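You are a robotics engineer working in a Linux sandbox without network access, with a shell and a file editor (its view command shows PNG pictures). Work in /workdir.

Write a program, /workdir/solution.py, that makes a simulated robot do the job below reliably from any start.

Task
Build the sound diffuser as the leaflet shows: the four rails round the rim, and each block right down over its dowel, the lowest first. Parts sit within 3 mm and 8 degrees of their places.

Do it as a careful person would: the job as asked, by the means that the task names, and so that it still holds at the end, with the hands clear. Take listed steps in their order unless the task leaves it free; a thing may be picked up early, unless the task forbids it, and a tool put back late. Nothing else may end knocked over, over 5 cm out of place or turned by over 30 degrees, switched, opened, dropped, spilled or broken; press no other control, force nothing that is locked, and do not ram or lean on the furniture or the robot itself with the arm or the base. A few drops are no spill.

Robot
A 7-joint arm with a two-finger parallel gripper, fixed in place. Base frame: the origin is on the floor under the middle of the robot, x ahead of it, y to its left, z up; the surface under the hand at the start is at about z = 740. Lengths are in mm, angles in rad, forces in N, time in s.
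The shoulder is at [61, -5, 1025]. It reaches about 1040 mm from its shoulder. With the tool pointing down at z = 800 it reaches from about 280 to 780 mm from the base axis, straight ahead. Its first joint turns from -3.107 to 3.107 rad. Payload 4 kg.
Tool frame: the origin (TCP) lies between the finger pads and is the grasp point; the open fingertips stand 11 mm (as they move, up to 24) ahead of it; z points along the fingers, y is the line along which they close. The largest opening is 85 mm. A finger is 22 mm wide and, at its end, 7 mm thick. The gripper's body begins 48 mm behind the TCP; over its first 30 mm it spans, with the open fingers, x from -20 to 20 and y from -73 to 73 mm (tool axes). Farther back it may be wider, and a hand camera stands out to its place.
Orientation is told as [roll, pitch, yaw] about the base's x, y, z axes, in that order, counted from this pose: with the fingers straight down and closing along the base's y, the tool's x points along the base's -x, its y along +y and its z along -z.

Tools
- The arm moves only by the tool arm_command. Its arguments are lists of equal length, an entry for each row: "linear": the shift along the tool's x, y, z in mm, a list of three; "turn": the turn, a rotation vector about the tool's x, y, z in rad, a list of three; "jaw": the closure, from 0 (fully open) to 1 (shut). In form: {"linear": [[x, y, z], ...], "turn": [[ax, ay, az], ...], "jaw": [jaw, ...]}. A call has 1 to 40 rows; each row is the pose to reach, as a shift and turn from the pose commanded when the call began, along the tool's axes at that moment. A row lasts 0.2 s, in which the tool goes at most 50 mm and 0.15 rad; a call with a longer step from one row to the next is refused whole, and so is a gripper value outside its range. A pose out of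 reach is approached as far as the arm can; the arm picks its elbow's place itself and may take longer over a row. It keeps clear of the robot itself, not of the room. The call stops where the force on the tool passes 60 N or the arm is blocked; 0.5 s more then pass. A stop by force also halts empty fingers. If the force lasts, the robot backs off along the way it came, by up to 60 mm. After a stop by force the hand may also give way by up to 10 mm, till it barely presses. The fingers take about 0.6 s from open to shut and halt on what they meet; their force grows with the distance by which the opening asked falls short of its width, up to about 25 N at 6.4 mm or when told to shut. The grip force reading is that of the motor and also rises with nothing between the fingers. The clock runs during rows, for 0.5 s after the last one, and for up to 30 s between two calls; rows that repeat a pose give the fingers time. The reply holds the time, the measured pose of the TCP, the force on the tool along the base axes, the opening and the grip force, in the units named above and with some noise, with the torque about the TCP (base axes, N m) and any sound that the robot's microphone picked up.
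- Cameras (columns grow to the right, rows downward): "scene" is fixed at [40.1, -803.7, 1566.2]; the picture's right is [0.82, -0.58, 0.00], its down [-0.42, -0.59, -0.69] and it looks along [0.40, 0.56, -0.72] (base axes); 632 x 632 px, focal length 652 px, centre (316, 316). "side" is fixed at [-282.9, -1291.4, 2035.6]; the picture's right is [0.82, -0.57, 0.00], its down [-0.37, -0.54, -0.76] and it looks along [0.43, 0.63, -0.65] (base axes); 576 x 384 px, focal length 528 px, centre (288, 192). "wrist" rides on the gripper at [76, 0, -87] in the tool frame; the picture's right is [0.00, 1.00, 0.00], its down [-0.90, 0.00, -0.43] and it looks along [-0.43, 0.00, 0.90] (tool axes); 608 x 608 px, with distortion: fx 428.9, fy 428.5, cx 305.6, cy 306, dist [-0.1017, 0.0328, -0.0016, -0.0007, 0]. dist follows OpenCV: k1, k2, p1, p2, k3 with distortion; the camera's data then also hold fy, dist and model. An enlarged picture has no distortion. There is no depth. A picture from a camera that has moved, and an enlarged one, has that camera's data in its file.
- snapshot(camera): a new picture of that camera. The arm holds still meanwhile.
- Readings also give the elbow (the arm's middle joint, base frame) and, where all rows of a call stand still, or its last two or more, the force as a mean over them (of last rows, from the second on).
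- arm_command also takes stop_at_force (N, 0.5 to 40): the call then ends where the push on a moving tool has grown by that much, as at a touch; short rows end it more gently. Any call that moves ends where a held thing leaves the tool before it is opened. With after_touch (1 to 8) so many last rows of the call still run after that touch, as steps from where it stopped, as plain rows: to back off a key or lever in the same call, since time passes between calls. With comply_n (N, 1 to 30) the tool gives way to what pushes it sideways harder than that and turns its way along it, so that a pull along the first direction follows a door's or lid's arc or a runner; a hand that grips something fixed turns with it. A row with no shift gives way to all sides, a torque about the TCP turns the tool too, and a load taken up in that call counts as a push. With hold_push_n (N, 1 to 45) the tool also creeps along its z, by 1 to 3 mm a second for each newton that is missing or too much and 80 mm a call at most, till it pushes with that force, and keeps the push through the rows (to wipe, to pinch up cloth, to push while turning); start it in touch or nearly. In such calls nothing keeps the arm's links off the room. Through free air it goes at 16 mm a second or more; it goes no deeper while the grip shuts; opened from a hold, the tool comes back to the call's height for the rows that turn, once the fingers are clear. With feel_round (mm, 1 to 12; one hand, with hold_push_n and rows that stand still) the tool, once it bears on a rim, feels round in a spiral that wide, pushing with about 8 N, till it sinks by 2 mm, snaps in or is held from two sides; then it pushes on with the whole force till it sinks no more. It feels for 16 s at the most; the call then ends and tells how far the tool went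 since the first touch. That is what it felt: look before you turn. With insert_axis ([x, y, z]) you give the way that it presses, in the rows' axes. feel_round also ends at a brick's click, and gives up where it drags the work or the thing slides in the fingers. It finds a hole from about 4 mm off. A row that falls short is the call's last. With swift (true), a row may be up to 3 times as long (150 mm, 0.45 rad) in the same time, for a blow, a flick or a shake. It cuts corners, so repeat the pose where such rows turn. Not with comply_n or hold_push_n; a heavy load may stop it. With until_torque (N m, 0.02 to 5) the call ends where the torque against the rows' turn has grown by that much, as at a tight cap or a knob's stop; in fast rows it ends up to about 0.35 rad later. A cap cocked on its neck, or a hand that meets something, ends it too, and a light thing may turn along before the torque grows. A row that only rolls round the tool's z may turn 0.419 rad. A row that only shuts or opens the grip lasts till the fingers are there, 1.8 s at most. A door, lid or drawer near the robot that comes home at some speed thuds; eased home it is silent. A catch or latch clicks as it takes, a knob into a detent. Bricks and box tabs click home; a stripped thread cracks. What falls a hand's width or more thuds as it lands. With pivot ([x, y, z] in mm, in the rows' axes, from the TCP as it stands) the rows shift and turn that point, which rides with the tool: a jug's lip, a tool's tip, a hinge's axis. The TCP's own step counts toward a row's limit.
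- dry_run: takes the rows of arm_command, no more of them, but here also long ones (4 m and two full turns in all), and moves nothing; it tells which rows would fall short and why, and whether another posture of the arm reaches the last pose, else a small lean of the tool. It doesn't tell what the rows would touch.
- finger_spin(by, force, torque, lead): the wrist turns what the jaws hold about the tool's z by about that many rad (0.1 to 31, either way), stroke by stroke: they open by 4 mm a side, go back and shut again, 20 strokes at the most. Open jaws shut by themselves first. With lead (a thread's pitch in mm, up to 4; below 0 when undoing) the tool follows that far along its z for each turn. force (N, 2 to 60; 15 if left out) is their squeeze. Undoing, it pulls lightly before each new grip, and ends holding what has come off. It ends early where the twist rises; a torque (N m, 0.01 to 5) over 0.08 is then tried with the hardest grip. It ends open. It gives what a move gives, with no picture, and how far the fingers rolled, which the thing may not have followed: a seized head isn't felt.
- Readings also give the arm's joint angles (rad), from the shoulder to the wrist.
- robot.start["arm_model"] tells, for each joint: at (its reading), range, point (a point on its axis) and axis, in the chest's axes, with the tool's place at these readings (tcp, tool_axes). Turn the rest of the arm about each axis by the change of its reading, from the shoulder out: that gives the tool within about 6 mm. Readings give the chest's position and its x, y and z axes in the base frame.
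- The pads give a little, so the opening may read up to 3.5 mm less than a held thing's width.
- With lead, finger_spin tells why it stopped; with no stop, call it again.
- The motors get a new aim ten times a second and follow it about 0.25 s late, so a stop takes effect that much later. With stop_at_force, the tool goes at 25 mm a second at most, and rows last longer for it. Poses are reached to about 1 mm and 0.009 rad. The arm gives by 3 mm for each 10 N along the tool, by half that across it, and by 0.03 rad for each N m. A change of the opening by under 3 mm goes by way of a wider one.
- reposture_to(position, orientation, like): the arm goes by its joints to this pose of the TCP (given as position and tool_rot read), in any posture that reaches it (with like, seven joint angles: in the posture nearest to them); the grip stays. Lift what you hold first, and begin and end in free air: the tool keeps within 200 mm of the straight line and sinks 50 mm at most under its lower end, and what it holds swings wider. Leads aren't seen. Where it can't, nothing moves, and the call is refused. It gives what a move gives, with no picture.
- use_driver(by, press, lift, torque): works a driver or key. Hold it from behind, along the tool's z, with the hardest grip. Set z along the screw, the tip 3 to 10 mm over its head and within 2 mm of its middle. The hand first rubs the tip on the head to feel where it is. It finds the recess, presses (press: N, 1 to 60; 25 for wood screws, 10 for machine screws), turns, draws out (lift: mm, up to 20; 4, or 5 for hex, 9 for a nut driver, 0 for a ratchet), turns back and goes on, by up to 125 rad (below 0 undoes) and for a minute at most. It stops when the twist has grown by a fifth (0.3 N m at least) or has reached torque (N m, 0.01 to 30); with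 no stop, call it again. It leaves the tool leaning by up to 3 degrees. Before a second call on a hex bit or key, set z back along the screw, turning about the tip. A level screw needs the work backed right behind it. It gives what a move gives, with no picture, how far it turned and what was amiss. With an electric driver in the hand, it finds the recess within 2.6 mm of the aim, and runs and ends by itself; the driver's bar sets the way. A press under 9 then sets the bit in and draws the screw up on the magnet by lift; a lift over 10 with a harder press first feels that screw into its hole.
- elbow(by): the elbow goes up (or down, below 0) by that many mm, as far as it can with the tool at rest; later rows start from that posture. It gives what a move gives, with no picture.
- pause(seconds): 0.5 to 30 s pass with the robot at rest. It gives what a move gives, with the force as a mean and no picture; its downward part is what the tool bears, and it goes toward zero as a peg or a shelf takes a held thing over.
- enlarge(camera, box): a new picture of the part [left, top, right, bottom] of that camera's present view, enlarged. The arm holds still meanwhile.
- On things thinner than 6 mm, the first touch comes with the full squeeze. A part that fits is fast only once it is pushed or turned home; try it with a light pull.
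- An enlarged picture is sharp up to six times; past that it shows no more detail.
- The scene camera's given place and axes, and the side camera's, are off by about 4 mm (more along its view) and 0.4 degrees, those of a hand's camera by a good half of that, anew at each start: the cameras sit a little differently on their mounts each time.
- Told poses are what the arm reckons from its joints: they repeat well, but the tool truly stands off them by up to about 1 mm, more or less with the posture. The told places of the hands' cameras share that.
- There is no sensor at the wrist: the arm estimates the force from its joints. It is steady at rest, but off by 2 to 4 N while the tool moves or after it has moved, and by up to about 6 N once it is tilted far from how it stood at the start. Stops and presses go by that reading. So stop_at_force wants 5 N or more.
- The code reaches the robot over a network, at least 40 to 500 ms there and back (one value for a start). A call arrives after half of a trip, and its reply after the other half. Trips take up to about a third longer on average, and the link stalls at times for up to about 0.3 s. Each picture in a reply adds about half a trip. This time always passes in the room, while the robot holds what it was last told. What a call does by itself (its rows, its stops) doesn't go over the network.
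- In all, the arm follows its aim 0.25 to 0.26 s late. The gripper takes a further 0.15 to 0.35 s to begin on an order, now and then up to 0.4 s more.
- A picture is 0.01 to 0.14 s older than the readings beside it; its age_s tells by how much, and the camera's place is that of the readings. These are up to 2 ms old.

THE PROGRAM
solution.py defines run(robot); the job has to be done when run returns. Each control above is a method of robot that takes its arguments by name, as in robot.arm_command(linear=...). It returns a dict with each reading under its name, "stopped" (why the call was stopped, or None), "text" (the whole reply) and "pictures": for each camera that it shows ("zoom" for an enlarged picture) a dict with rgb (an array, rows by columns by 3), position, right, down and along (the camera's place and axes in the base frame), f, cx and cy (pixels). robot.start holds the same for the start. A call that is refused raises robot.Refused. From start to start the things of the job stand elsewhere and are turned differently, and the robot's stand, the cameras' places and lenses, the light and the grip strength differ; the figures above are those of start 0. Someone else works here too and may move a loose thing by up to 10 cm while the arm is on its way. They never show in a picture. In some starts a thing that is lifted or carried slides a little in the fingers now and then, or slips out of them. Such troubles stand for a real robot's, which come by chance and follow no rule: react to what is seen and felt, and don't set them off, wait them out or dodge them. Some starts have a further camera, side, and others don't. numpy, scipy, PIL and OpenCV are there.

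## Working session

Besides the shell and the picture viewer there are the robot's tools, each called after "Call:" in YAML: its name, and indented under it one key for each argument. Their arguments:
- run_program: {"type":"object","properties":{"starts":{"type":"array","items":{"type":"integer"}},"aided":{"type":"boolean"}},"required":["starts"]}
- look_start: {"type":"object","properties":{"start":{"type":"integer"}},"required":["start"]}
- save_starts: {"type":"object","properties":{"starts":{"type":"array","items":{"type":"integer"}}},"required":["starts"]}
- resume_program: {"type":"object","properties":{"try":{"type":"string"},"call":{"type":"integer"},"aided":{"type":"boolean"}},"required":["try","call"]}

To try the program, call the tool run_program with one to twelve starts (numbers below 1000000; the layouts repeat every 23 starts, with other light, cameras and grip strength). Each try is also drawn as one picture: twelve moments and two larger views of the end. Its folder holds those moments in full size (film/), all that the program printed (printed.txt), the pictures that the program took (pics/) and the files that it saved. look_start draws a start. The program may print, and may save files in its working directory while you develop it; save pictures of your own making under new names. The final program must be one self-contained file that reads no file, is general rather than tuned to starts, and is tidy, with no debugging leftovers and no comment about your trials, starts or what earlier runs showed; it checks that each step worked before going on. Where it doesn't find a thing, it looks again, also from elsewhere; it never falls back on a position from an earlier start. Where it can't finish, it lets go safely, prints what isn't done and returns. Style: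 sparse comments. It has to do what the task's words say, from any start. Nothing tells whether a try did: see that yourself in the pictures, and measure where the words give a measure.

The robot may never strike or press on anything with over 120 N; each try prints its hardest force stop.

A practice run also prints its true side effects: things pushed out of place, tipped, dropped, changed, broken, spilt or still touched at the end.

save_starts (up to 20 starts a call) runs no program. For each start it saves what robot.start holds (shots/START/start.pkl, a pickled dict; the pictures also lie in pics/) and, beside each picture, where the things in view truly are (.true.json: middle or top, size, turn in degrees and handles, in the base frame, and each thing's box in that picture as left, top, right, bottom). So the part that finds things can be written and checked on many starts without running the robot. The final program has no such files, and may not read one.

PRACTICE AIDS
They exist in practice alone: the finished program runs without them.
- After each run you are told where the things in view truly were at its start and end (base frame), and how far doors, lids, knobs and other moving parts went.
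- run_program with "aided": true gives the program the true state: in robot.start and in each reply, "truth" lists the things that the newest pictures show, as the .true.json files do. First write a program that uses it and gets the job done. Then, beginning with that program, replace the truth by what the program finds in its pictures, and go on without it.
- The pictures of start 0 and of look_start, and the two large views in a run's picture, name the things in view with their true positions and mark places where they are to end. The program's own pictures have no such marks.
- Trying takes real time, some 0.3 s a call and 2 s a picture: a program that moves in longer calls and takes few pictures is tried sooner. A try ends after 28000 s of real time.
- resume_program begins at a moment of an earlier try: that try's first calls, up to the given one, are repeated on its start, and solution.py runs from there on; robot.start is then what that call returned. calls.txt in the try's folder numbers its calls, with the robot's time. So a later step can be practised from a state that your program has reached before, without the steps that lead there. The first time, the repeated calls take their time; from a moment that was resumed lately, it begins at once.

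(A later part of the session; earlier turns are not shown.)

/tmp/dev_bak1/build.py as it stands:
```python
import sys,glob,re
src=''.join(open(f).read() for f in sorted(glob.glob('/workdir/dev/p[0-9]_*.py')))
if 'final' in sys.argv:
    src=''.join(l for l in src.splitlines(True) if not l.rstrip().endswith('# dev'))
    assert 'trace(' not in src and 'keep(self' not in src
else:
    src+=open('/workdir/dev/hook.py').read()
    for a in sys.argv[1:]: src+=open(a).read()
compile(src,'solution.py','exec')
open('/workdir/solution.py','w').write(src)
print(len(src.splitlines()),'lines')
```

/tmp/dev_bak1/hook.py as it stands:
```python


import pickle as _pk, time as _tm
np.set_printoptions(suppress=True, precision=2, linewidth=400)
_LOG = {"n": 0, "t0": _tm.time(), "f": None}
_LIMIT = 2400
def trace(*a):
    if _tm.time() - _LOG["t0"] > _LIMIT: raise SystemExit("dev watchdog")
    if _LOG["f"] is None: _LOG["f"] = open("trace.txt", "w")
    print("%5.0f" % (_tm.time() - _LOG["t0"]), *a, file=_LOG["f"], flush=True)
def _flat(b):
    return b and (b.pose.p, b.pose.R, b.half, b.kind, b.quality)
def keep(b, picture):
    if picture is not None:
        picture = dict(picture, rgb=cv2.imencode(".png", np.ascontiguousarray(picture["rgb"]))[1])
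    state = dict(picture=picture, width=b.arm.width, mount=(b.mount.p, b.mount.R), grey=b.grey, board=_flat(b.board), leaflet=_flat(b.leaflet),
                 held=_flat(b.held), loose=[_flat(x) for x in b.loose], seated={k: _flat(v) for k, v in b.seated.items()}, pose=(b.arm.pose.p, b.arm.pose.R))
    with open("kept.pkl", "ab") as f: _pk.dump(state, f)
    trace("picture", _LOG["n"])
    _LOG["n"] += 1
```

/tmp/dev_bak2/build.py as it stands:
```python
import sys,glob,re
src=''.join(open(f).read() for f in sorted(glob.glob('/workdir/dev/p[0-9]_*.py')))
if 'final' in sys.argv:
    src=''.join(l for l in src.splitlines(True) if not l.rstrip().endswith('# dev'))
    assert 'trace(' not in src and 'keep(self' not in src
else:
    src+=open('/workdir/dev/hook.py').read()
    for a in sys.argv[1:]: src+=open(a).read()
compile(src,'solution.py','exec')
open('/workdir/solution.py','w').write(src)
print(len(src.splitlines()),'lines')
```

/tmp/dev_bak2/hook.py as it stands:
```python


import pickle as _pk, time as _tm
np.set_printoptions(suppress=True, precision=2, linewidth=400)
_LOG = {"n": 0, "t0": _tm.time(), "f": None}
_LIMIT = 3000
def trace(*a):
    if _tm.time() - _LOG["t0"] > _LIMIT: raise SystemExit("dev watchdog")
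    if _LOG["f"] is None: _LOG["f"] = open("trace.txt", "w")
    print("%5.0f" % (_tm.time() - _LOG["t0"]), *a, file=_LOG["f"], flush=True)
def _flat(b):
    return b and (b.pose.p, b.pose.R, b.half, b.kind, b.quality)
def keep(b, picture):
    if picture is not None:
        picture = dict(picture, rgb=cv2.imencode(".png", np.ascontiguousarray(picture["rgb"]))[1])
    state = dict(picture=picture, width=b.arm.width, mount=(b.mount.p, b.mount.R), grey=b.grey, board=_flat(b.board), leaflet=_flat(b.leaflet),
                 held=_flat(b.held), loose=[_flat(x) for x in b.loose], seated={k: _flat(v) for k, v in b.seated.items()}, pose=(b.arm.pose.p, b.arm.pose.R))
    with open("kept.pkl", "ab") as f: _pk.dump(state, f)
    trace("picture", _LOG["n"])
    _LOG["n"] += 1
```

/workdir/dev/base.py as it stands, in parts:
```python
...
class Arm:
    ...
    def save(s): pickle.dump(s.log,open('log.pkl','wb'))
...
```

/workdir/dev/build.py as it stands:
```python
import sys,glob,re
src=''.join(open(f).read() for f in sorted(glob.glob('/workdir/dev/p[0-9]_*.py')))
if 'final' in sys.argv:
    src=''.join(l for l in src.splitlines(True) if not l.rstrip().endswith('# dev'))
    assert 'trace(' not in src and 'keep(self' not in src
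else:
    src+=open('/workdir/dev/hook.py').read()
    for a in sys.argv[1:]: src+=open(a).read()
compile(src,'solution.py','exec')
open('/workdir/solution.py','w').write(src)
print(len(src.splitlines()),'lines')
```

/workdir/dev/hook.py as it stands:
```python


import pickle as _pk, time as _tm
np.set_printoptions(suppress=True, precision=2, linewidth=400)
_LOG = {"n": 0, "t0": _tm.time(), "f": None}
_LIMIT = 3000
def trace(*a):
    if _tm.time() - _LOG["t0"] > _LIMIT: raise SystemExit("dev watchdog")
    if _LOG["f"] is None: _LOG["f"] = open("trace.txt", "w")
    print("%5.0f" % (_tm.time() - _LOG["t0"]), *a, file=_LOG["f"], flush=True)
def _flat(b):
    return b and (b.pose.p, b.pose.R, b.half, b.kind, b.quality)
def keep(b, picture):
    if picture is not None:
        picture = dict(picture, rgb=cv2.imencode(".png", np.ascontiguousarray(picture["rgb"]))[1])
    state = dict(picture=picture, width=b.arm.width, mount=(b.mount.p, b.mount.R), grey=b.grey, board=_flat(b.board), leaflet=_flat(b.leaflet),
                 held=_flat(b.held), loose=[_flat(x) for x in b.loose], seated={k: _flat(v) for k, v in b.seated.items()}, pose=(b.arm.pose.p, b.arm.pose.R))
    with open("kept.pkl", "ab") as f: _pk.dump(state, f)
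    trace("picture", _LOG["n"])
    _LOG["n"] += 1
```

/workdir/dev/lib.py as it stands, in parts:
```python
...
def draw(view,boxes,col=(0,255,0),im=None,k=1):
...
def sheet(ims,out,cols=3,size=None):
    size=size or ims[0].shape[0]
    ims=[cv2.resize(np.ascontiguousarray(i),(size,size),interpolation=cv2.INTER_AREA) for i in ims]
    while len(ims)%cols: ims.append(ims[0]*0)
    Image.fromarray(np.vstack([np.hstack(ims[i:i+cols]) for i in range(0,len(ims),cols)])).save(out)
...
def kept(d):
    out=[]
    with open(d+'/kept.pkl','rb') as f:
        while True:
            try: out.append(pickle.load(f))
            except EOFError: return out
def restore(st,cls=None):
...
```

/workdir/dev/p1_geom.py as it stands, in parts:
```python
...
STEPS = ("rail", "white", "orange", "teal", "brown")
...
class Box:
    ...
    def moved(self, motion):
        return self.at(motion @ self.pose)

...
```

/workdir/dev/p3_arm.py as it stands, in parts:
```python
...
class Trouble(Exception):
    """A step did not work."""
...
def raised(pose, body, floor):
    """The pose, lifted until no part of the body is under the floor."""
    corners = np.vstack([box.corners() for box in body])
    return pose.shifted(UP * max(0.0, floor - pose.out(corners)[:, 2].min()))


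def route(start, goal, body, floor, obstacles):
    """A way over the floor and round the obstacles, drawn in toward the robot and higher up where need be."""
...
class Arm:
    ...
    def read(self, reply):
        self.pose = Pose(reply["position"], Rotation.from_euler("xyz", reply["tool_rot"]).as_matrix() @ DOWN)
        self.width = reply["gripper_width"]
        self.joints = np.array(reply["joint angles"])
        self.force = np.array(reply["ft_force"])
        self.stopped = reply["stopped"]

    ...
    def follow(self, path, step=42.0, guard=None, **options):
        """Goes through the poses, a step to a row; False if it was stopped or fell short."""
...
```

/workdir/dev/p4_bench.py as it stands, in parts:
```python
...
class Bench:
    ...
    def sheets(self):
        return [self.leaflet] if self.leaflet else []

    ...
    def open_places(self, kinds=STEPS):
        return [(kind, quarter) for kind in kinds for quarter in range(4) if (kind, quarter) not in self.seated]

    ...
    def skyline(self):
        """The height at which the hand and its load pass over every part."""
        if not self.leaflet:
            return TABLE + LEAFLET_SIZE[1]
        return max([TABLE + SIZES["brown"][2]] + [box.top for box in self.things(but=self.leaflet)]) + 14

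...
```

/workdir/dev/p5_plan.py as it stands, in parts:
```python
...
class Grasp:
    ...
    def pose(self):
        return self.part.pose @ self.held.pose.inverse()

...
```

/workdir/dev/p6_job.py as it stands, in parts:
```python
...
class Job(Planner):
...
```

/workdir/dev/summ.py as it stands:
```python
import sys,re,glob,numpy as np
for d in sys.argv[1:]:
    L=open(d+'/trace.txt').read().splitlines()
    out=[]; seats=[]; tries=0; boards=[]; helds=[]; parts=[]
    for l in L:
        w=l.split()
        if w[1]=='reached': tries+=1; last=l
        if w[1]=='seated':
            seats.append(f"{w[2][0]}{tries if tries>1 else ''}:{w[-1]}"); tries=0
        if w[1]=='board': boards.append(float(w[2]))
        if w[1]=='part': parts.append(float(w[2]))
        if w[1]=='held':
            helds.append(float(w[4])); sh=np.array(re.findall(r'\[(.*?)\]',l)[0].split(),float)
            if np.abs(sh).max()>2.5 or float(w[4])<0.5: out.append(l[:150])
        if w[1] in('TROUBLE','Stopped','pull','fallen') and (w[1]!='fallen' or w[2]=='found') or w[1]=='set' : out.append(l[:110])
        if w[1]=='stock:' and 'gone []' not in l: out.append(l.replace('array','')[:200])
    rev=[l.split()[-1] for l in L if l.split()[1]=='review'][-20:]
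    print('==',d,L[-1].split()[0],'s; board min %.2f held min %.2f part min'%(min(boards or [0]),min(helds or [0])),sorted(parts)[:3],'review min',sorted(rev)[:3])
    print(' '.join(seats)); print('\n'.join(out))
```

```bash
cd /workdir; cat > dev/x_drop.py <<'E'

import os as _os
_LIMIT = 3400
_seed = int(_os.getcwd().split("start")[-1].split("/")[0]) if "start" in _os.getcwd() else int(_tm.time())
_rng = np.random.default_rng(_seed)
_todo = {kind: (int(_rng.integers(0, 4)), float(_rng.choice([0.35, 0.6, 0.8, 0.93, 1.0]))) for kind in STEPS}
_travel = Job.travel
def _dropping(self, goal):
    kind = self.held and self.held.kind
    if kind in _todo and 4 - len(self.open_places([kind])) >= _todo[kind][0]:
        share = _todo.pop(kind)[1]
        arm, body, floor = self.arm, self.body(), self.skyline()
        arm.follow([raised(arm.aim, body, floor)], 20.0)
        path = route(arm.aim, raised(goal, body, floor), body, floor, self.sheets())
        n = max(1, int(share * len(path)))
        if n > 4: arm.follow(path[:n - 4])
        arm.jaw = 0.4
        arm.follow(path[max(0, n - 4):n])
        arm.follow([arm.aim] * 3)
        trace("TROUBLE injected", kind, share, arm.pose.p)
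        arm.jaw = 1.0
        arm.follow([arm.aim] * 3)
        raise Trouble("the hand was held up on its way")
    return _travel(self, goal)
Job.travel = _dropping
E
python3 dev/build.py dev/x_drop.py; head -3 runs/015_start42/trace.txt; ls runs/015_start42
```

```text
2011 lines
    1   move 1.2 3 [ 441.34  120.75 1100.  ] miss [-0.04 -0.05  0.4 ] [ 2. -2.  0.] F [ 0.2  1.9 -2.3] 85.1 0.0 [-0.4  0.4 -1.1  1.4  0.3  1.5  2.5] {} 
    3   home [ 0.28  0.21 -0.03  1.45  0.01  1.49  2.5 ]
    5   move 6.7 6 [ 454.63  229.24 1104.03] miss [ 0.57 -0.14 -0.43] [ 2.    0.01 -4.88] F [ 1.5  1.1 -2.1] 85.1 0.0 [ 0.4  0.4 -0.2  1.2  0.1  1.5  2.6] {} 
calls.txt
film
film.png
kept.pkl
pics
printed.txt
solution.py
trace.txt
```

Call:
run_program:
  starts: [48,45]

```text
start 48: the program ran to its end; ended at 1833 s after 871 calls; force stops 0; side effects: none; picture: runs/016_start48/film.png
truly, at the start (base frame, mm): dowel board middle [641.0, -129.0, 755.0], turned -85.0 degrees; frame rail middle [418.0, -541.0, 751.0], turned 61.0 degrees; frame rail middle [606.0, -492.0, 751.0], turned -6.0 degrees; frame rail middle [587.0, 245.0, 751.0], turned -5.0 degrees; frame rail middle [531.0, 311.0, 751.0], turned -7.0 degrees; white block middle [481.0, -253.0, 752.0], turned -118.0 degrees; white block middle [441.0, -360.0, 752.0], turned -82.0 degrees; white block middle [410.0, -96.0, 752.0], turned -48.0 degrees; white block middle [537.0, -353.0, 752.0], turned 26.0 degrees; orange block middle [453.0, 110.0, 765.0], turned -120.0 degrees; orange block middle [613.0, -291.0, 765.0], turned -49.0 degrees; orange block middle [597.0, 108.0, 765.0], turned -103.0 degrees; orange block middle [476.0, 173.0, 765.0], turned -89.0 degrees; teal block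 middle [607.0, -352.0, 777.0], turned -105.0 degrees; teal block middle [616.0, 32.0, 777.0], turned -112.0 degrees; teal block middle [620.0, -439.0, 777.0], turned -90.0 degrees
truly, at the end (base frame, mm): dowel board middle [641.0, -129.0, 755.0], turned -85.0 degrees; frame rail middle [661.0, -225.0, 771.0], turned 5.0 degrees; frame rail middle [738.0, -110.0, 771.0], turned 95.0 degrees; frame rail middle [622.0, -32.0, 771.0], turned -175.0 degrees; frame rail middle [545.0, -148.0, 771.0], turned 96.0 degrees; white block middle [638.0, -94.0, 772.0], turned 5.0 degrees; white block middle [676.0, -125.0, 772.0], turned 5.0 degrees; white block middle [645.0, -164.0, 772.0], turned -174.0 degrees; white block middle [606.0, -132.0, 772.0], turned -175.0 degrees; orange block middle [680.0, -160.0, 785.0], turned 95.0 degrees; orange block middle [603.0, -97.0, 785.0], turned 5.0 degrees; orange block middle [610.0, -167.0, 785.0], turned -84.0 degrees; orange block middle [673.0, -91.0, 785.0], turned 4.0 degrees; teal block middle [704.0, -53.0, 797.0], turned 5.0 degrees; teal block middle [770.0, -69.0, 785.0], turned 5.0 degrees; teal block middle [578.0, -205.0, 797.0], turned -85.0 degrees
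Setback: the hand was held up on its way.
Setback: the hand was held up on its way.
Setback: the hand was held up on its way.
Setback: the part has slid too far in the fingers.
Setback: the part has slid too far in the fingers.
Setback: the hand was held up on its way.
Setback: no teal part can be found.
Setback: no teal part can be found.
Setback: no teal part can be found.
Setback: no teal part can be found.
Setback: no teal part can be found.
Stopped: nothing more comes of it.
Not seated: 1 x teal, 4 x brown.

start 45: the program ran to its end; ended at 1898 s after 842 calls; force stops 0; side effects: none; picture: runs/016_start45/film.png
truly, at the start (base frame, mm): dowel board middle [563.0, -15.0, 755.0], turned -86.0 degrees; frame rail middle [613.0, -464.0, 751.0], turned 3.0 degrees; frame rail middle [498.0, -405.0, 751.0], turned -9.0 degrees; frame rail middle [599.0, 376.0, 751.0], turned -7.0 degrees; frame rail middle [673.0, 486.0, 751.0], turned -173.0 degrees; white block middle [398.0, -194.0, 752.0], turned 130.0 degrees; white block middle [434.0, -273.0, 752.0], turned -85.0 degrees; white block middle [360.0, 47.0, 752.0], turned -42.0 degrees; white block middle [344.0, -330.0, 752.0], turned -67.0 degrees; orange block middle [359.0, 190.0, 765.0], turned -77.0 degrees; orange block middle [533.0, -207.0, 765.0], turned 33.0 degrees; orange block middle [543.0, 257.0, 765.0], turned -95.0 degrees; orange block middle [466.0, 203.0, 765.0], turned 120.0 degrees; teal block middle [610.0, -198.0, 777.0], turned -102.0 degrees; teal block middle [528.0, 152.0, 777.0], turned -80.0 degrees; teal block middle [570.0, -282.0, 777.0], turned -58.0 degrees
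truly, at the end (base frame, mm): dowel board middle [563.0, -15.0, 755.0], turned -87.0 degrees; frame rail middle [579.0, -112.0, 771.0], turned -177.0 degrees; frame rail middle [661.0, 0.0, 771.0], turned 94.0 degrees; frame rail middle [466.0, -31.0, 771.0], turned -86.0 degrees; frame rail middle [547.0, 82.0, 771.0], turned 3.0 degrees; white block middle [599.0, -13.0, 772.0], turned -176.0 degrees; white block middle [566.0, -50.0, 772.0], turned -177.0 degrees; white block middle [562.0, 20.0, 772.0], turned 93.0 degrees; white block middle [529.0, -17.0, 772.0], turned 93.0 degrees; orange block middle [601.0, -48.0, 785.0], turned -86.0 degrees; orange block middle [527.0, 18.0, 785.0], turned 91.0 degrees; orange block middle [531.0, -53.0, 785.0], turned 3.0 degrees; orange block middle [596.0, 22.0, 785.0], turned -176.0 degrees; teal block middle [498.0, -89.0, 797.0], turned -87.0 degrees; teal block middle [638.0, -81.0, 797.0], turned -87.0 degrees; teal block middle [490.0, 50.0, 797.0], turned 3.0 degrees
Setback: the hand was held up on its way.
Setback: the hand was held up on its way.
Setback: the hand was held up on its way.
Setback: the part has slid too far in the fingers.
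Setback: the hand was held up on its way.
Setback: the hand was held up on its way.
All 20 parts are seated.
```

```bash
cd /workdir; python3 dev/summ.py runs/016_start48 runs/016_start45 | cut -c1-200
```

```text
== runs/016_start48 1939 s; board min 0.72 held min 0.48 part min [0.04, 0.66, 0.78] review min ['0.0', '0.0', '0.83']
r:0.94 r:0.97 r:0.91 r:0.97 w:0.95 w2:0.95 w:0.97 w:0.95 o:0.87 o:0.92 o:0.93 o3:0.91 t:0.81 t:0.88 t:0.92
   96 TROUBLE injected rail 0.6 [ 656.1 -291.4  884.9]
   98 TROUBLE the hand was held up on its way
  146 stock: gone [('white', ([ 537., -352.,  752.]), 0.16)] come [('white', ([ 524., -348.,  752.]), 0.82, ([0., 0., 1.]))]
  150 fallen found rail [ 530.98 -438.13  767.43] [-0.16 -0.05  0.99]
  209 stock: gone [('rail', ([531., 311., 751.]), 0.04)] come [('rail', ([583., 292., 751.]), 0.91, ([0., 0., 1.]))]
  233 stock: gone [('rail', ([531., 311., 751.]), 0.06)] come [('rail', ([584., 292., 751.]), 0.95, ([0., 0., 1.]))]
  270 held rail 0.74 0.86 shift [-0.2  -0.18  3.27] [ 2.   49.66  2.2 ]
  280 held rail 0.75 0.91 shift [ 0.05  0.25 -3.94] [ -1.68 -56.11  -2.6 ]
  497 TROUBLE injected white 0.8 [ 573.2 -126.7  886.5]
  498 TROUBLE the hand was held up on its way
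  790 TROUBLE injected orange 0.8 [ 618.5 -108.8  908. ]
  791 TROUBLE the hand was held up on its way
  832 fallen found orange [577.15 -97.88 783.02] [ 0.   -0.97 -0.25]
  851 set down [ 399.94 -393.5   757.  ] [ 0. -1.  0.] [520.    -0.86 786.34   0.79   0.     0.  ]
  926 set down [ 399.87 -393.56  765.  ] [0. 0. 1.] [520.19  -0.89 784.9    4.74   0.9    0.02]
  979 held orange 0.35 0.5 shift [-3.22 -0.19 -6.38] [   7.4  -206.1    -1.87]
  979 TROUBLE the part has slid too far in the fingers
 1009 set down [ 400.34 -393.15  765.  ] [0. 0. 1.] [520.7   -0.86 787.34   5.5    0.15   0.14]
 1019 held orange 0.07 0.9 shift [3.06 0.24 6.48] [ -8.59 207.7    1.73]
 1085 held orange 0.4 0.7 shift [-1.8   0.07 -3.24] [  -1.87 -327.91   -1.89]
 1085 TROUBLE the part has slid too far in the fingers
 1120 set down [ 400.1  -393.36  765.  ] [0. 0. 1.] [520.1   -0.84 790.27   1.56  -0.32   0.01]
 1126 held orange 0.37 0.91 shift [1.74 0.02 3.32] [  1.31 329.6    1.82]
 1216 TROUBLE injected teal 0.93 [ 717.2 -192.5  929. ]
 1217 TROUBLE the hand was held up on its way
 1469 held teal 0.48 0.48 shift [ 0.02 -0.03 -0.07] [-0.12 -1.59  0.85]
 1477 TROUBLE no teal part can be found
 1583 TROUBLE no teal part can be found
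 1698 TROUBLE no teal part can be found
 1816 TROUBLE no teal part can be found
 1932 TROUBLE no teal part can be found
 1932 Stopped nothing more comes of it
== runs/016_start45 1947 s; board min 0.66 held min 0.32 part min [0.53, 0.54, 0.74] review min ['0.82', '0.82', '0.82']
r2:0.91 r:0.89 r:0.96 r:0.89 w:0.94 w:0.96 w:0.95 w:0.95 o:0.9 o:0.88 o:0.94 o4:0.85 t:0.8 t:0.69 t:0.86 t:0.74 b:0.8 b:0.86 b:0.88 b:0.88
  260 TROUBLE injected rail 0.8 [608.  145.7 898.8]
  261 TROUBLE the hand was held up on its way
  310 fallen found rail [620.4  173.14 750.04] [ 0.   -1.    0.01]
  345 set down [572.31 358.   750.  ] [ 0. -1.  0.] [606.33   0.64 773.13   5.47  -0.09  -0.08]
  394 set down [ 466.06 -378.34  837.  ] [1. 0. 0.] [540.44  -0.78 884.82   3.95   0.57  -0.54]
  433 set down [572.31 358.   751.  ] [0. 0. 1.] [592.18   0.67 771.02   5.44  -0.58  -0.52]
  603 TROUBLE injected white 0.8 [551.8 -43.9 886.7]
  605 TROUBLE the hand was held up on its way
  643 fallen found white [523.3  -66.35 778.6 ] [ 0.42  0.   -0.91]
  662 set down [ 440.46 -354.47  757.  ] [1. 0. 0.] [520.3   -0.78 770.32   4.75   0.78   0.03]
  752 set down [ 440.43 -354.5   752.5 ] [0. 0. 1.] [520.22  -0.78 767.58   4.74   1.02   0.03]
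  919 TROUBLE injected orange 0.93 [530.5 -52.  908.9]
  920 TROUBLE the hand was held up on its way
  960 fallen found orange [499.2   -1.94 797.54] [ 0.11  0.55 -0.83]
  976 set down [ 411.06 -383.61  757.  ] [0. 1. 0.] [520.43  -0.87 770.32   1.61   0.78   0.03]
 1054 set down [ 411.01 -383.66  765.  ] [0. 0. 1.] [520.17  -0.86 786.19   1.6    0.78   0.02]
 1111 held orange 0.46 0.62 shift [-13.12   0.51  11.06] [  -4.   -162.62    5.14]
 1122 held orange 0.34 0.92 shift [ 13.12  -0.51 -11.11] [  3.19 163.1   -2.83]
 1133 held orange 0.43 0.64 shift [-1.09  0.32 -4.11] [  -6.83 -368.53   -0.46]
 1133 TROUBLE the part has slid too far in the fingers
 1164 set down [ 440.41 -354.52  765.  ] [0. 0. 1.] [514.64  -0.74 789.13   2.35  -0.25  -0.26]
 1172 held orange 0.31 0.9 shift [ 1.22 -0.27  4.05] [  9.02 365.47  -2.51]
 1236 held orange 0.32 0.32 shift [-0.17  0.06  0.12] [-2.53  2.24 -1.25]
 1331 held teal 0.49 0.49 shift [ 0.08 -0.   -0.11] [ 2.97  0.66 -1.75]
 1360 TROUBLE injected teal 1.0 [498.6 -89.5 929.3]
 1362 TROUBLE the hand was held up on its way
 1656 TROUBLE injected brown 0.8 [595.1  11.2 974.1]
 1658 TROUBLE the hand was held up on its way
 1710 fallen found brown [ 678.69 -230.34  757.52] [1.   0.   0.01]
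 1796 set down [ 467.43 -323.11  757.  ] [1. 0. 0.] [520.    -0.67 774.34   3.93   0.     0.  ]
 1836 set down [461.2  330.81 790.  ] [0. 0. 1.] [520.19   0.66 813.9    4.74   0.9    0.02]
```

View /workdir/runs/016_start48/film.png

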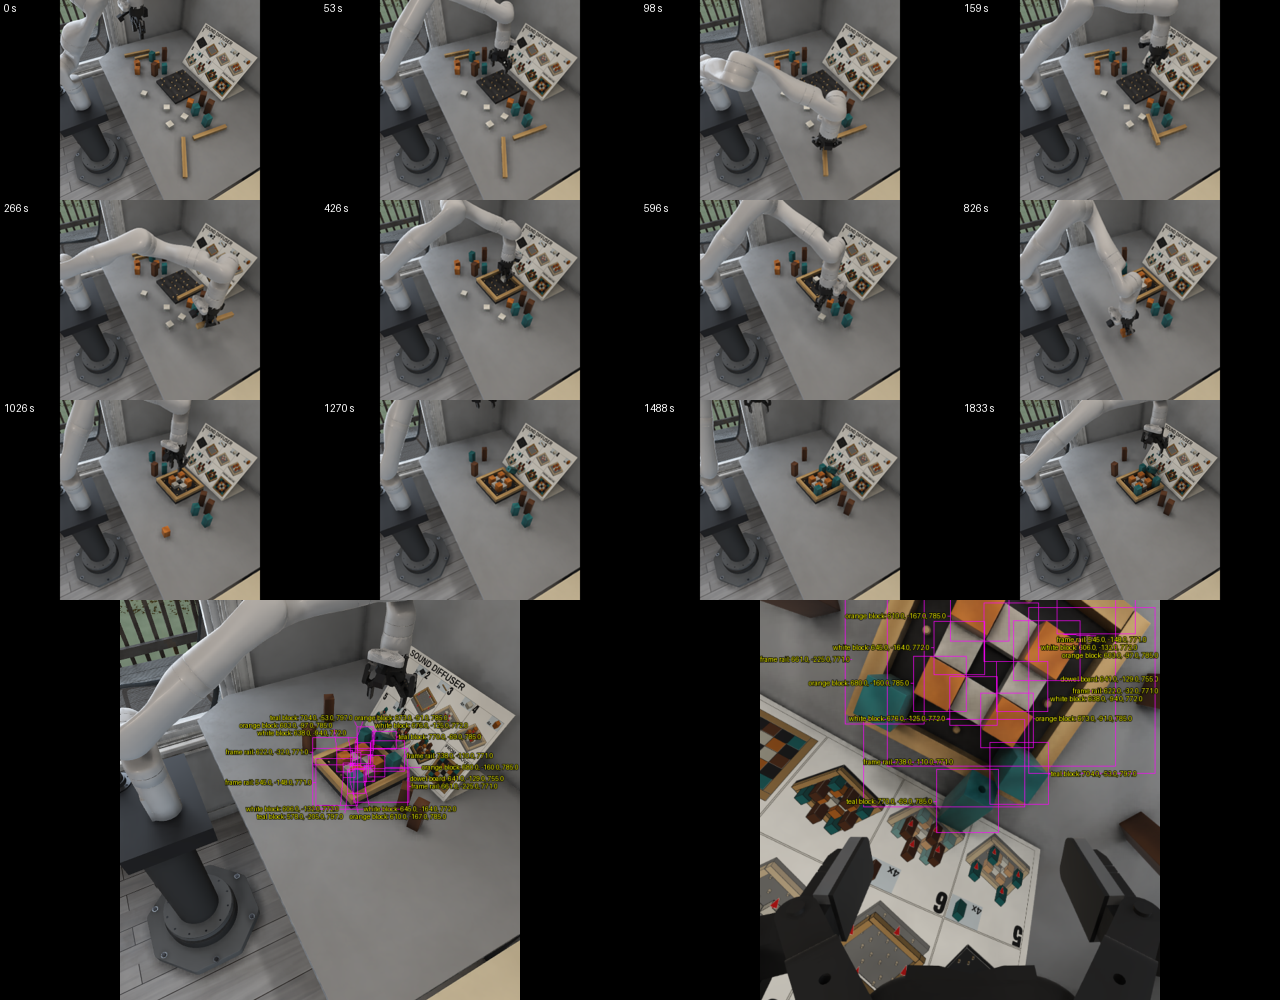

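```bash
cd /workdir; cat dev/show.py; awk '$1>=935 && $1<=1130' runs/016_start48/trace.txt | grep -v "review\|  elbow" | cut -c1-170 | grep -v "  move" | head -70
```

```text
exec(open('/workdir/dev/lib.py').read())
# show.py start run idx... : picture with the model known at the NEXT picture's time (held, seated, board)
d=rundir(sys.argv[1],sys.argv[2] if sys.argv[2]!='-' else None); K=kept(d); ims=[]
raw='raw' in sys.argv
for i in [int(a) for a in sys.argv[3:] if a.lstrip('-').isdigit()]:
    b,v=restore(K[i]); n,_=restore(dict(K[min(i+1,len(K)-1)] if i>=0 else K[i],picture=None))
    im=v.rgb.astype(np.uint8).copy()
    if not raw:
        im=draw(v,n.loose+n.assembly(),(0,255,0),im)
        h=n.held if (n.held and b.held) else b.held
        if h: im=draw(v,[h.moved(v.tool)],(255,0,255),im)
    cv2.putText(im,str(i),(5,25),0,.8,(255,255,0),2); ims.append(im)
sheet(ims,'/workdir/view/m1.png',3 if len(ims)!=4 else 2,608 if len(ims)<=6 else 480)
  941 take orange [ 399.87 -393.56  765.  ] ring [520.    -0.86 794.34   1.57   0.     0.  ] held [ 0.    0.   29.34] open 49.99999999999999 0.5
  949 picture 124
  949 part 0.97
  953 picture 125
  953 part 0.98
  958 seat orange 2 [573.92  -0.3  814.29   3.53   0.     0.  ]
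  966 picture 126
  967 held orange 0.76 0.76 shift [-0.41  0.02 -0.88] [-1.29 -1.4  -0.41]
  967 board 0.96 (0, 0) shift [ 0.5   0.29 -0.2 ] [-0.56 -0.4   0.56]
  972 picture 127
  972 held orange 0.74 0.74 shift [ 0.01  0.03 -0.01] [1.08 0.08 0.95]
  972 board 0.98 (0, 0) shift [-0.32 -0.18  0.42] [-0.02 -1.27 -0.28]
  978 picture 128
  979 held orange 0.35 0.5 shift [-3.22 -0.19 -6.38] [   7.4  -206.1    -1.87]
  979 board 0.96 (0, 0) shift [ 0.12 -0.07 -0.02] [ 1.43 -0.35 -0.41]
  979 reached orange (0, 0, 0) [-2.91 -0.15  6.45] by tool [1.78 0.26 6.31]
  979 TROUBLE the part has slid too far in the fingers
  991 picture 129
  997 picture 130
 1002 picture 131
 1007 picture 132
 1007 board 0.93 (0, 0) shift [-0.12  0.2  -0.22] [-0.88  0.26  0.87]
 1008 board 0.92 (0, 0) shift [ 0.18  0.24 -0.24] [-0.67  0.55 -1.28]
 1008 board 0.9 (0, 0) shift [ 0.2  -0.01 -0.06] [0.1  0.47 1.48]
 1008 board 0.93 (0, 0) shift [-0.11  0.12  0.37] [-0.31 -0.37 -0.41]
 1008 board 0.93 (0, 0) shift [-0.26 -0.36 -0.11] [-0.18 -0.11  0.06]
 1008 board 0.92 (0, 0) shift [ 0.16  0.24 -0.22] [-0.3   0.39 -1.14]
 1008 board 0.9 (0, 0) shift [ 0.21 -0.01 -0.04] [0.28 0.4  1.55]
 1009 board 0.93 (0, 0) shift [-0.11  0.13  0.36] [-0.16 -0.44 -0.49]
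 1009 set down [ 400.34 -393.15  765.  ] [0. 0. 1.] [520.7   -0.86 787.34   5.5    0.15   0.14]
 1019 picture 133
 1019 held orange 0.07 0.9 shift [3.06 0.24 6.48] [ -8.59 207.7    1.73]
 1032 picture 134
 1036 picture 135
 1040 picture 136
 1044 picture 137
 1046 take orange [ 400.34 -393.15  765.  ] ring [520.    -0.86 794.34   2.36   0.     0.  ] held [ 0.    0.   29.34] open 49.999999999999986 0.5
 1052 picture 138
 1052 part 0.97
 1056 picture 139
 1056 part 0.85
 1062 seat orange 2 [574.18  -0.29 814.46   5.1    0.     0.  ]
 1072 picture 140
 1072 held orange 0.89 0.89 shift [ 0.34 -0.01 -0.04] [ 1.06  1.82 -1.03]
 1072 board 0.97 (0, 0) shift [ 0.   -0.42 -0.33] [ 0.77  0.06 -0.12]
 1077 picture 141
 1077 held orange 0.91 0.91 shift [-0.07 -0.04  0.08] [1.59 1.16 0.09]
 1077 board 0.98 (0, 0) shift [-0.02 -0.1   0.44] [ 0.54  0.4  -0.24]
 1084 picture 142
 1085 held orange 0.4 0.7 shift [-1.8   0.07 -3.24] [  -1.87 -327.91   -1.89]
 1085 board 0.97 (0, 0) shift [-0.13 -0.09  0.07] [-0.62 -0.01  0.39]
 1085 reached orange (0, 0, 0) [ 0.36 -1.57  3.25] by tool [-0.39  7.03  3.94]
 1085 TROUBLE the part has slid too far in the fingers
 1098   home [-0.3   0.21  0.01  1.45 -0.    1.49  1.63]
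 1102 picture 143
 1107 picture 144
 1112 picture 145
 1118 picture 146
 1118 board 0.92 (0, 0) shift [ 0.22  0.2  -0.49] [-0.21 -0.4   0.09]
 1118 board 0.92 (0, 0) shift [-0.25  0.2   0.11] [-0.61  0.02 -1.2 ]
 1118 board 0.91 (0, 0) shift [ 0.07  0.21 -0.2 ] [0.7  0.24 1.62]
 1119 board 0.92 (0, 0) shift [ 0.27 -0.43  0.34] [-0.08 -0.47 -0.33]
 1119 board 0.92 (0, 0) shift [-0.07  0.02 -0.28] [-0.2  -0.26 -0.15]
 1119 board 0.92 (0, 0) shift [-0.26  0.2   0.14] [-0.54  0.18 -1.13]
 1119 board 0.91 (0, 0) shift [ 0.07  0.21 -0.19] [0.72 0.33 1.59]
 1119 board 0.92 (0, 0) shift [ 0.26 -0.43  0.34] [-0.04 -0.39 -0.33]
 1120 set down [ 400.1  -393.36  765.  ] [0. 0. 1.] [520.1   -0.84 790.27   1.56  -0.32   0.01]
 1126 picture 147
 1126 held orange 0.37 0.91 shift [1.74 0.02 3.32] [  1.31 329.6    1.82]
```

```bash
cd /workdir; python3 dev/show.py 48 016 127 128 141 142
```

```text
(no output)
```

View /workdir/view/m1.png

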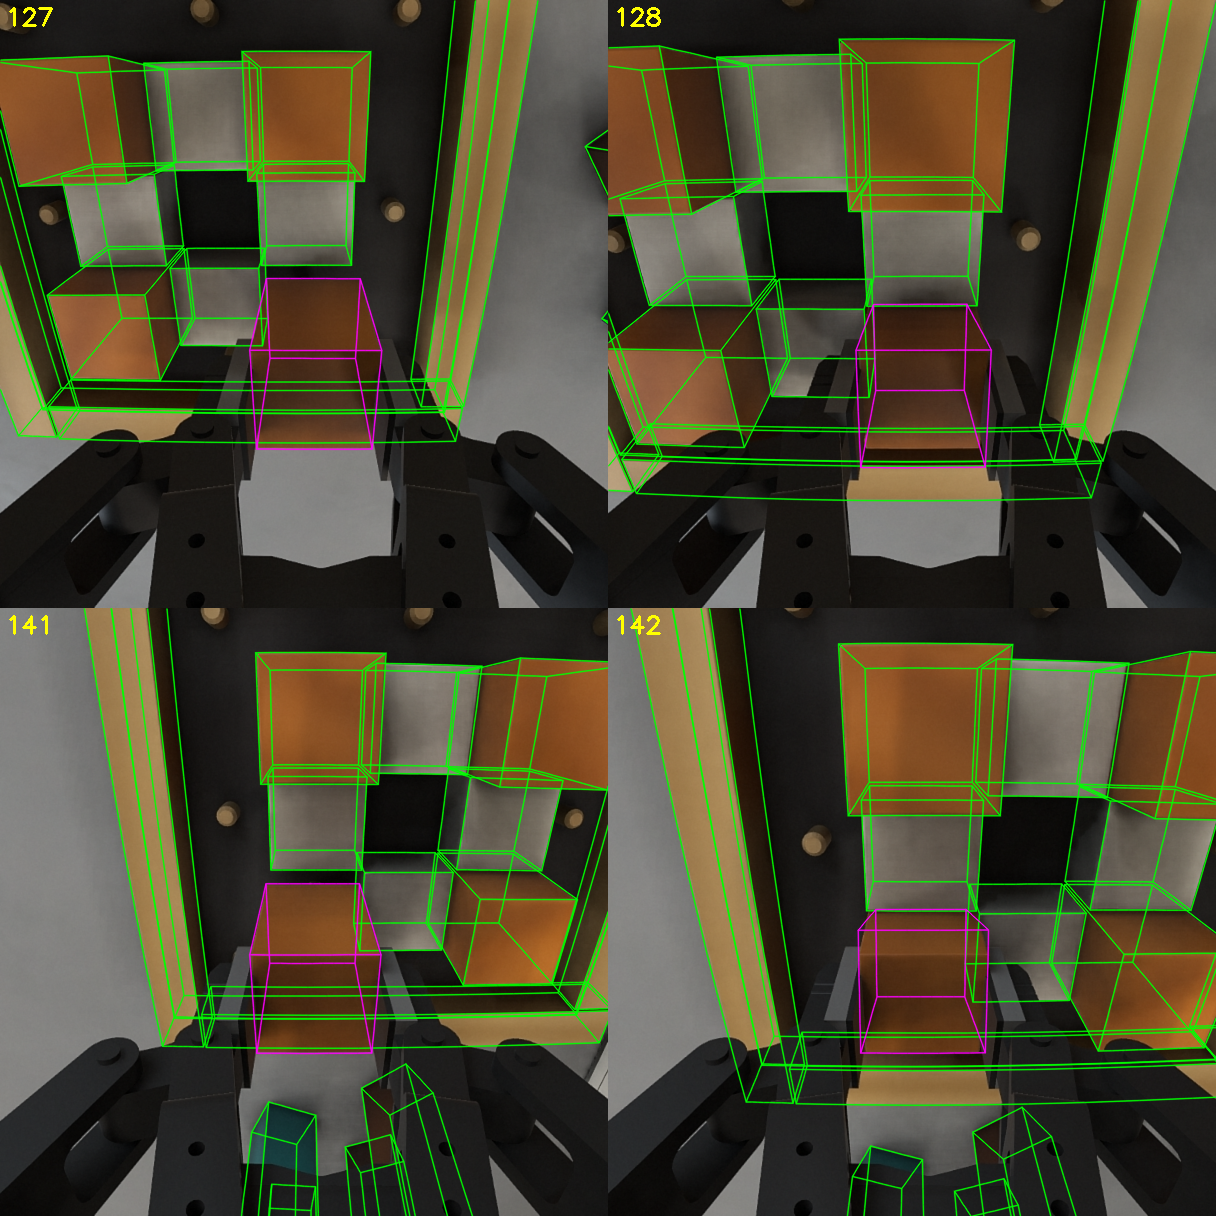

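```bash
cd /workdir; grep -B1 "^ *131 held\|^ *204 held" runs/015_start58/trace.txt | cut -c1-100; grep -B1 "^ *270 held\|^ *1469 held" runs/016_start48/trace.txt | cut -c1-100;  grep -B1 "^ *1111 held\|^ *1236 held\|^ *1331 held" runs/016_start45/trace.txt | cut -c1-100
cat > dev/t25.py <<'E'
exec(open('/workdir/dev/lib.py').read())
ims=[]
for a in sys.argv[1:]:
    d,i=a.split(':'); K=kept('/workdir/runs/'+d); i=int(i)
    b,v=restore(K[i]); n,_=restore(dict(K[i+1],picture=None))
    im=draw(v,[b.held.moved(v.tool)],(0,255,0),k=2); 
    if n.held: im=draw(v,[n.held.moved(v.tool)],(255,0,255),im,k=2)
    if b.held.kind!='rail': im=im[400:1000,310:910]
    ims.append(cv2.resize(np.ascontiguousarray(im),(600,600),interpolation=cv2.INTER_AREA))
sheet(ims,'/workdir/view/m1.png',3,600)
E
```

```text
  130 picture 17
  131 held rail 0.61 0.74 shift [12.03  0.15  0.64] [-0.12 14.54 -3.13]
--
  203 picture 24
  204 held rail 0.77 0.91 shift [ 0.05  0.33 -3.46] [ -1.28 -48.19  -3.72]
  270 picture 39
  270 held rail 0.74 0.86 shift [-0.2  -0.18  3.27] [ 2.   49.66  2.2 ]
--
 1469 picture 197
 1469 held teal 0.48 0.48 shift [ 0.02 -0.03 -0.07] [-0.12 -1.59  0.85]
 1111 picture 137
 1111 held orange 0.46 0.62 shift [-13.12   0.51  11.06] [  -4.   -162.62    5.14]
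--
 1235 picture 153
 1236 held orange 0.32 0.32 shift [-0.17  0.06  0.12] [-2.53  2.24 -1.25]
--
 1331 picture 165
 1331 held teal 0.49 0.49 shift [ 0.08 -0.   -0.11] [ 2.97  0.66 -1.75]
```

```bash
cd /workdir; python3 dev/t25.py 015_start58:17 015_start58:24 016_start48:39 016_start48:197 016_start45:137 016_start45:153
```

```text
(no output)
```

View /workdir/view/m1.png

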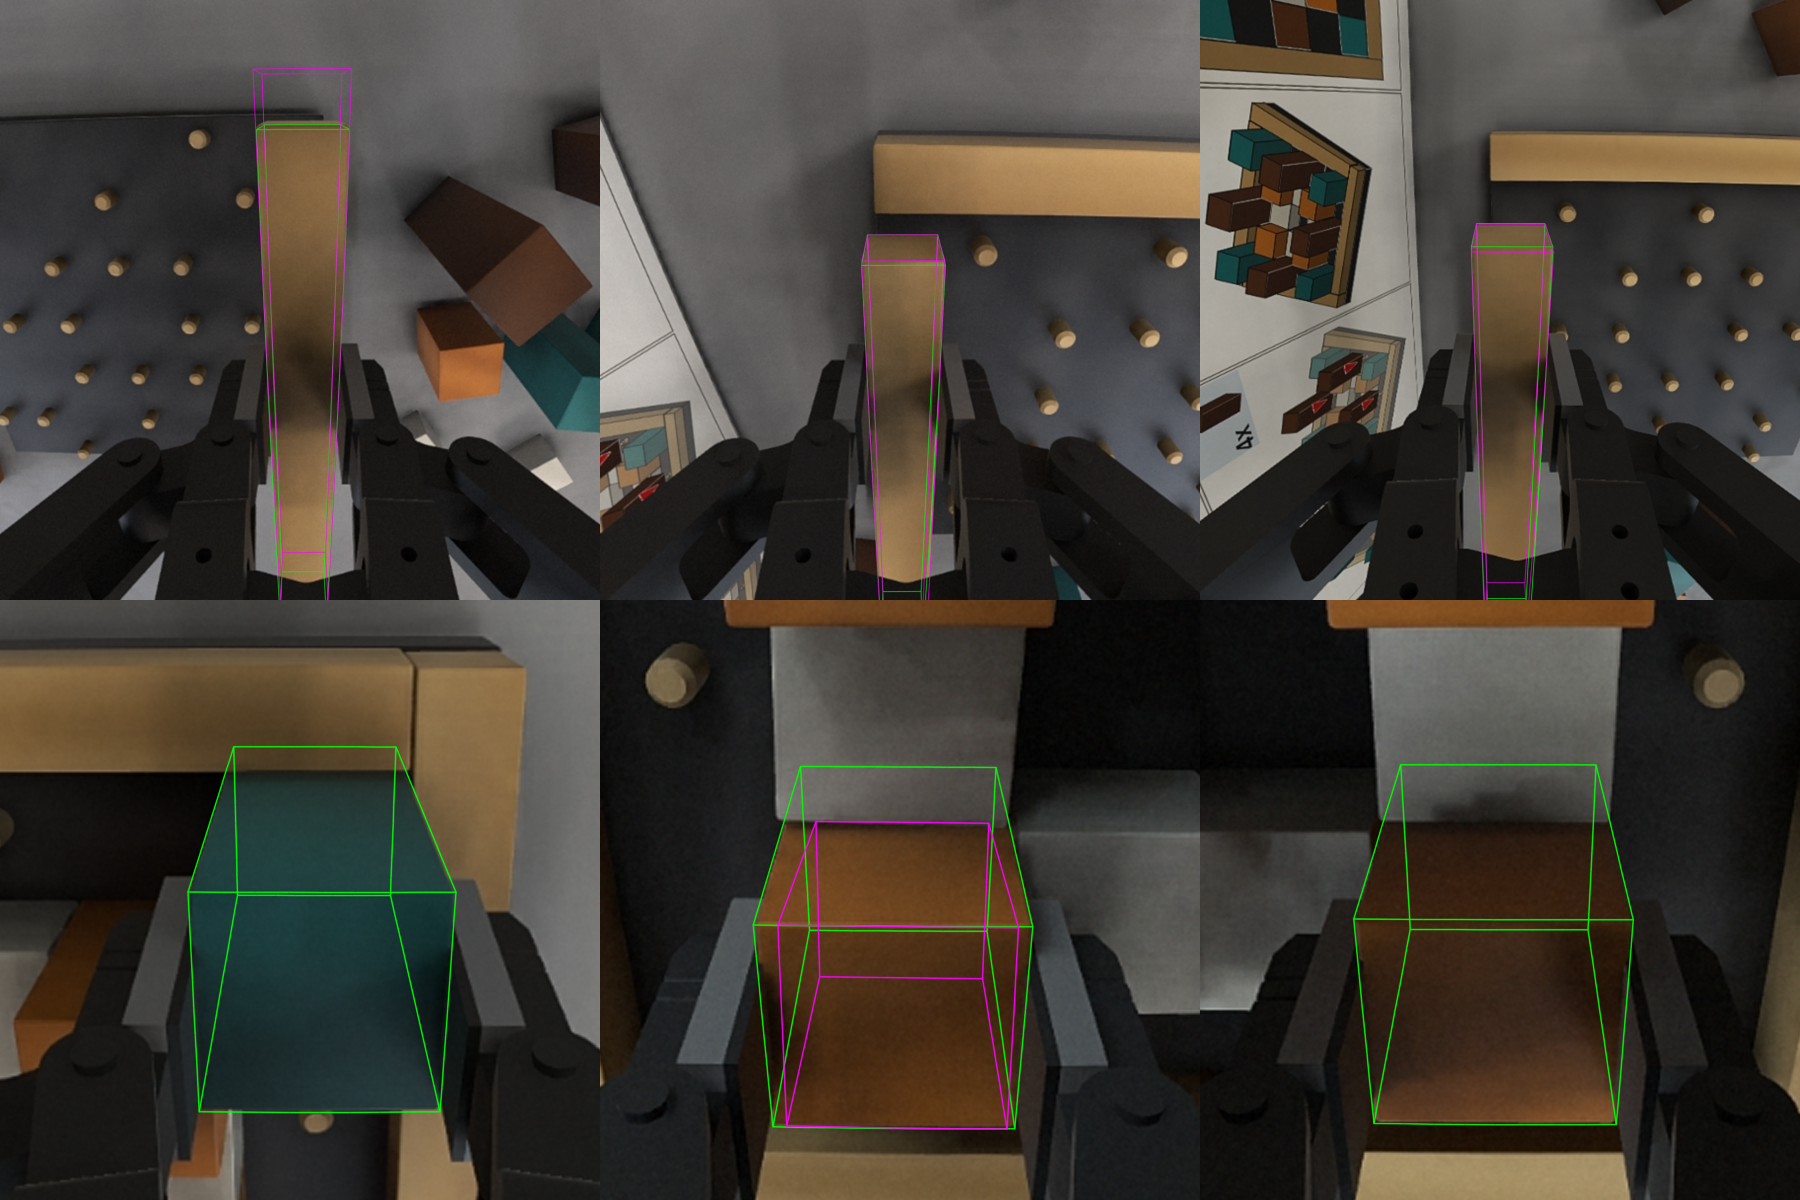

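```bash
cd /workdir; awk '$1>=165 && $1<=218' runs/015_start58/trace.txt | grep "take\|held\|reached" | cut -c1-170;  awk '$1>=235 && $1<=295' runs/016_start48/trace.txt | grep "take\|held\|reached" | cut -c1-170; grep -h "held rail" runs/01[2356]*/trace.txt | awk '{print $4,$5,$7,$8,$9,$10,$11,$12,$13,$14,$15}' | sort | head -30
```

```text
  192 held rail 0.73 0.86 shift [ 0.24 -0.23  2.28] [ 3.89 43.99  2.32]
  204 held rail 0.77 0.91 shift [ 0.05  0.33 -3.46] [ -1.28 -48.19  -3.72]
  217 held rail 0.66 0.66 shift [ 0.25 -0.06  0.03] [1.45 0.27 0.33]
  217 reached rail (0, 0, 0) [ 0.28 -0.35  0.08] by tool [ 0.01 -0.32  0.54]
  270 held rail 0.74 0.86 shift [-0.2  -0.18  3.27] [ 2.   49.66  2.2 ]
  280 held rail 0.75 0.91 shift [ 0.05  0.25 -3.94] [ -1.68 -56.11  -2.6 ]
  290 held rail 0.56 0.56 shift [ 0.04 -0.03 -0.02] [ 1.87  0.57 -0.13]
  290 reached rail (0, 0, 0) [ 0.26 -0.14  0.44] by tool [-0.27 -0.18  0.39]
0.56 0.56 [ 0.04 -0.03 -0.02] [ 1.87 0.57 -0.13] 
0.61 0.61 [-0.01 -0.04 0.25] [0.29 2.82 1.73]   
0.61 0.74 [12.03 0.15 0.64] [-0.12 14.54 -3.13]   
0.62 0.62 [ 0.17 -0.13 0.56] [0.6 2.13 1.79]  
0.62 0.62 [ 0.19 0.02 -0.02] [ 1.7 0.73 -0.65] 
0.62 0.62 [ 0.34 -0.02 -0. ] [0.04 0.54 1.21] 
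0.63 0.63 [ 0.02 -0.01 0.58] [0.33 2.66 0.07]  
0.63 0.63 [-0.02 -0. 0.25] [0.23 3.35 0.71]   
0.66 0.66 [ 0.25 -0.06 0.03] [1.45 0.27 0.33]  
0.66 0.66 [-0. -0.03 0.31] [0.23 2.85 0.11]   
0.69 0.69 [-0.13 0.53 -0.31] [-9.23 6.17 -4.8 ]  
0.7 0.7 [-0.75 0.21 0.16] [-0.88 1.98 -4.77]   
0.71 0.71 [ 0. -0.09 0.48] [-0.29 2.23 4.99]  
0.71 0.84 [ 0.87 -0. 0.32] [-0.42 17.58 -0.57]  
0.72 0.72 [ 0.08 0.37 -0.2 ] [-0.73 2.71 -8.08] 
0.72 0.72 [-0.04 0.18 0.12] [-0.39 0.35 -2.09]   
0.72 0.72 [0.01 0.04 0.2 ] [-0.16 0.97 -0.8 ] 
0.73 0.73 [ 0.24 -0.07 0.25] [0.6 1.42 1.72]  
0.73 0.73 [-0.33 0.29 1.21] [-0.9 -0.4 0.4]   
0.73 0.73 [-0.92 -0.25 0.42] [0.34 1.28 3.71]   
0.73 0.73 [1.47 0.05 0.24] [ 0.12 -0.82 -2.98]  
0.73 0.86 [ 0.24 -0.23 2.28] [ 3.89 43.99 2.32] 
0.74 0.74 [-0.04 -0.02 0.02] [-0.16 1.66 0.53]   
0.74 0.74 [-0.09 -0.01 1.06] [ 2.24 -0.73 -2.16]  
0.74 0.74 [-0.9 0.06 0.63] [-0.35 2.36 -0.37]   
0.74 0.74 [0.01 0.02 0.07] [-0.26 1.05 -0.4 ]  
0.74 0.74 [0.08 0.16 0.62] [-0.52 3.3 1.97]   
0.74 0.86 [-0.2 -0.18 3.27] [ 2. 49.66 2.2 ] 
0.75 0.87 [ 1.64 0.08 -0.36] [-2.83 -3.08 -0.23]  
0.75 0.91 [ 0.05 0.25 -3.94] [ -1.68 -56.11 -2.6 ]
```

```bash
cd /workdir; cat > dev/t26.py <<'E'
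exec(open('/workdir/dev/lib.py').read())
K=kept('/workdir/runs/016_start48'); ims=[]
for i in (39,40):
    b,v=restore(K[i]); n,_=restore(dict(K[i+1],picture=None))
    im=cv2.resize(v.rgb.astype(np.uint8),None,fx=3,fy=3,interpolation=cv2.INTER_CUBIC)
    ims.append(im[640:1824,740:1140].copy())
    im=draw(v,[b.held.moved(v.tool)],(0,255,0),k=3); im=draw(v,[n.held.moved(v.tool)],(255,0,255),im,k=3)
    ims.append(im[640:1824,740:1140])
Image.fromarray(np.hstack(ims)).save('/workdir/view/m1.png')
E
python3 dev/t26.py
```

```text
(no output)
```

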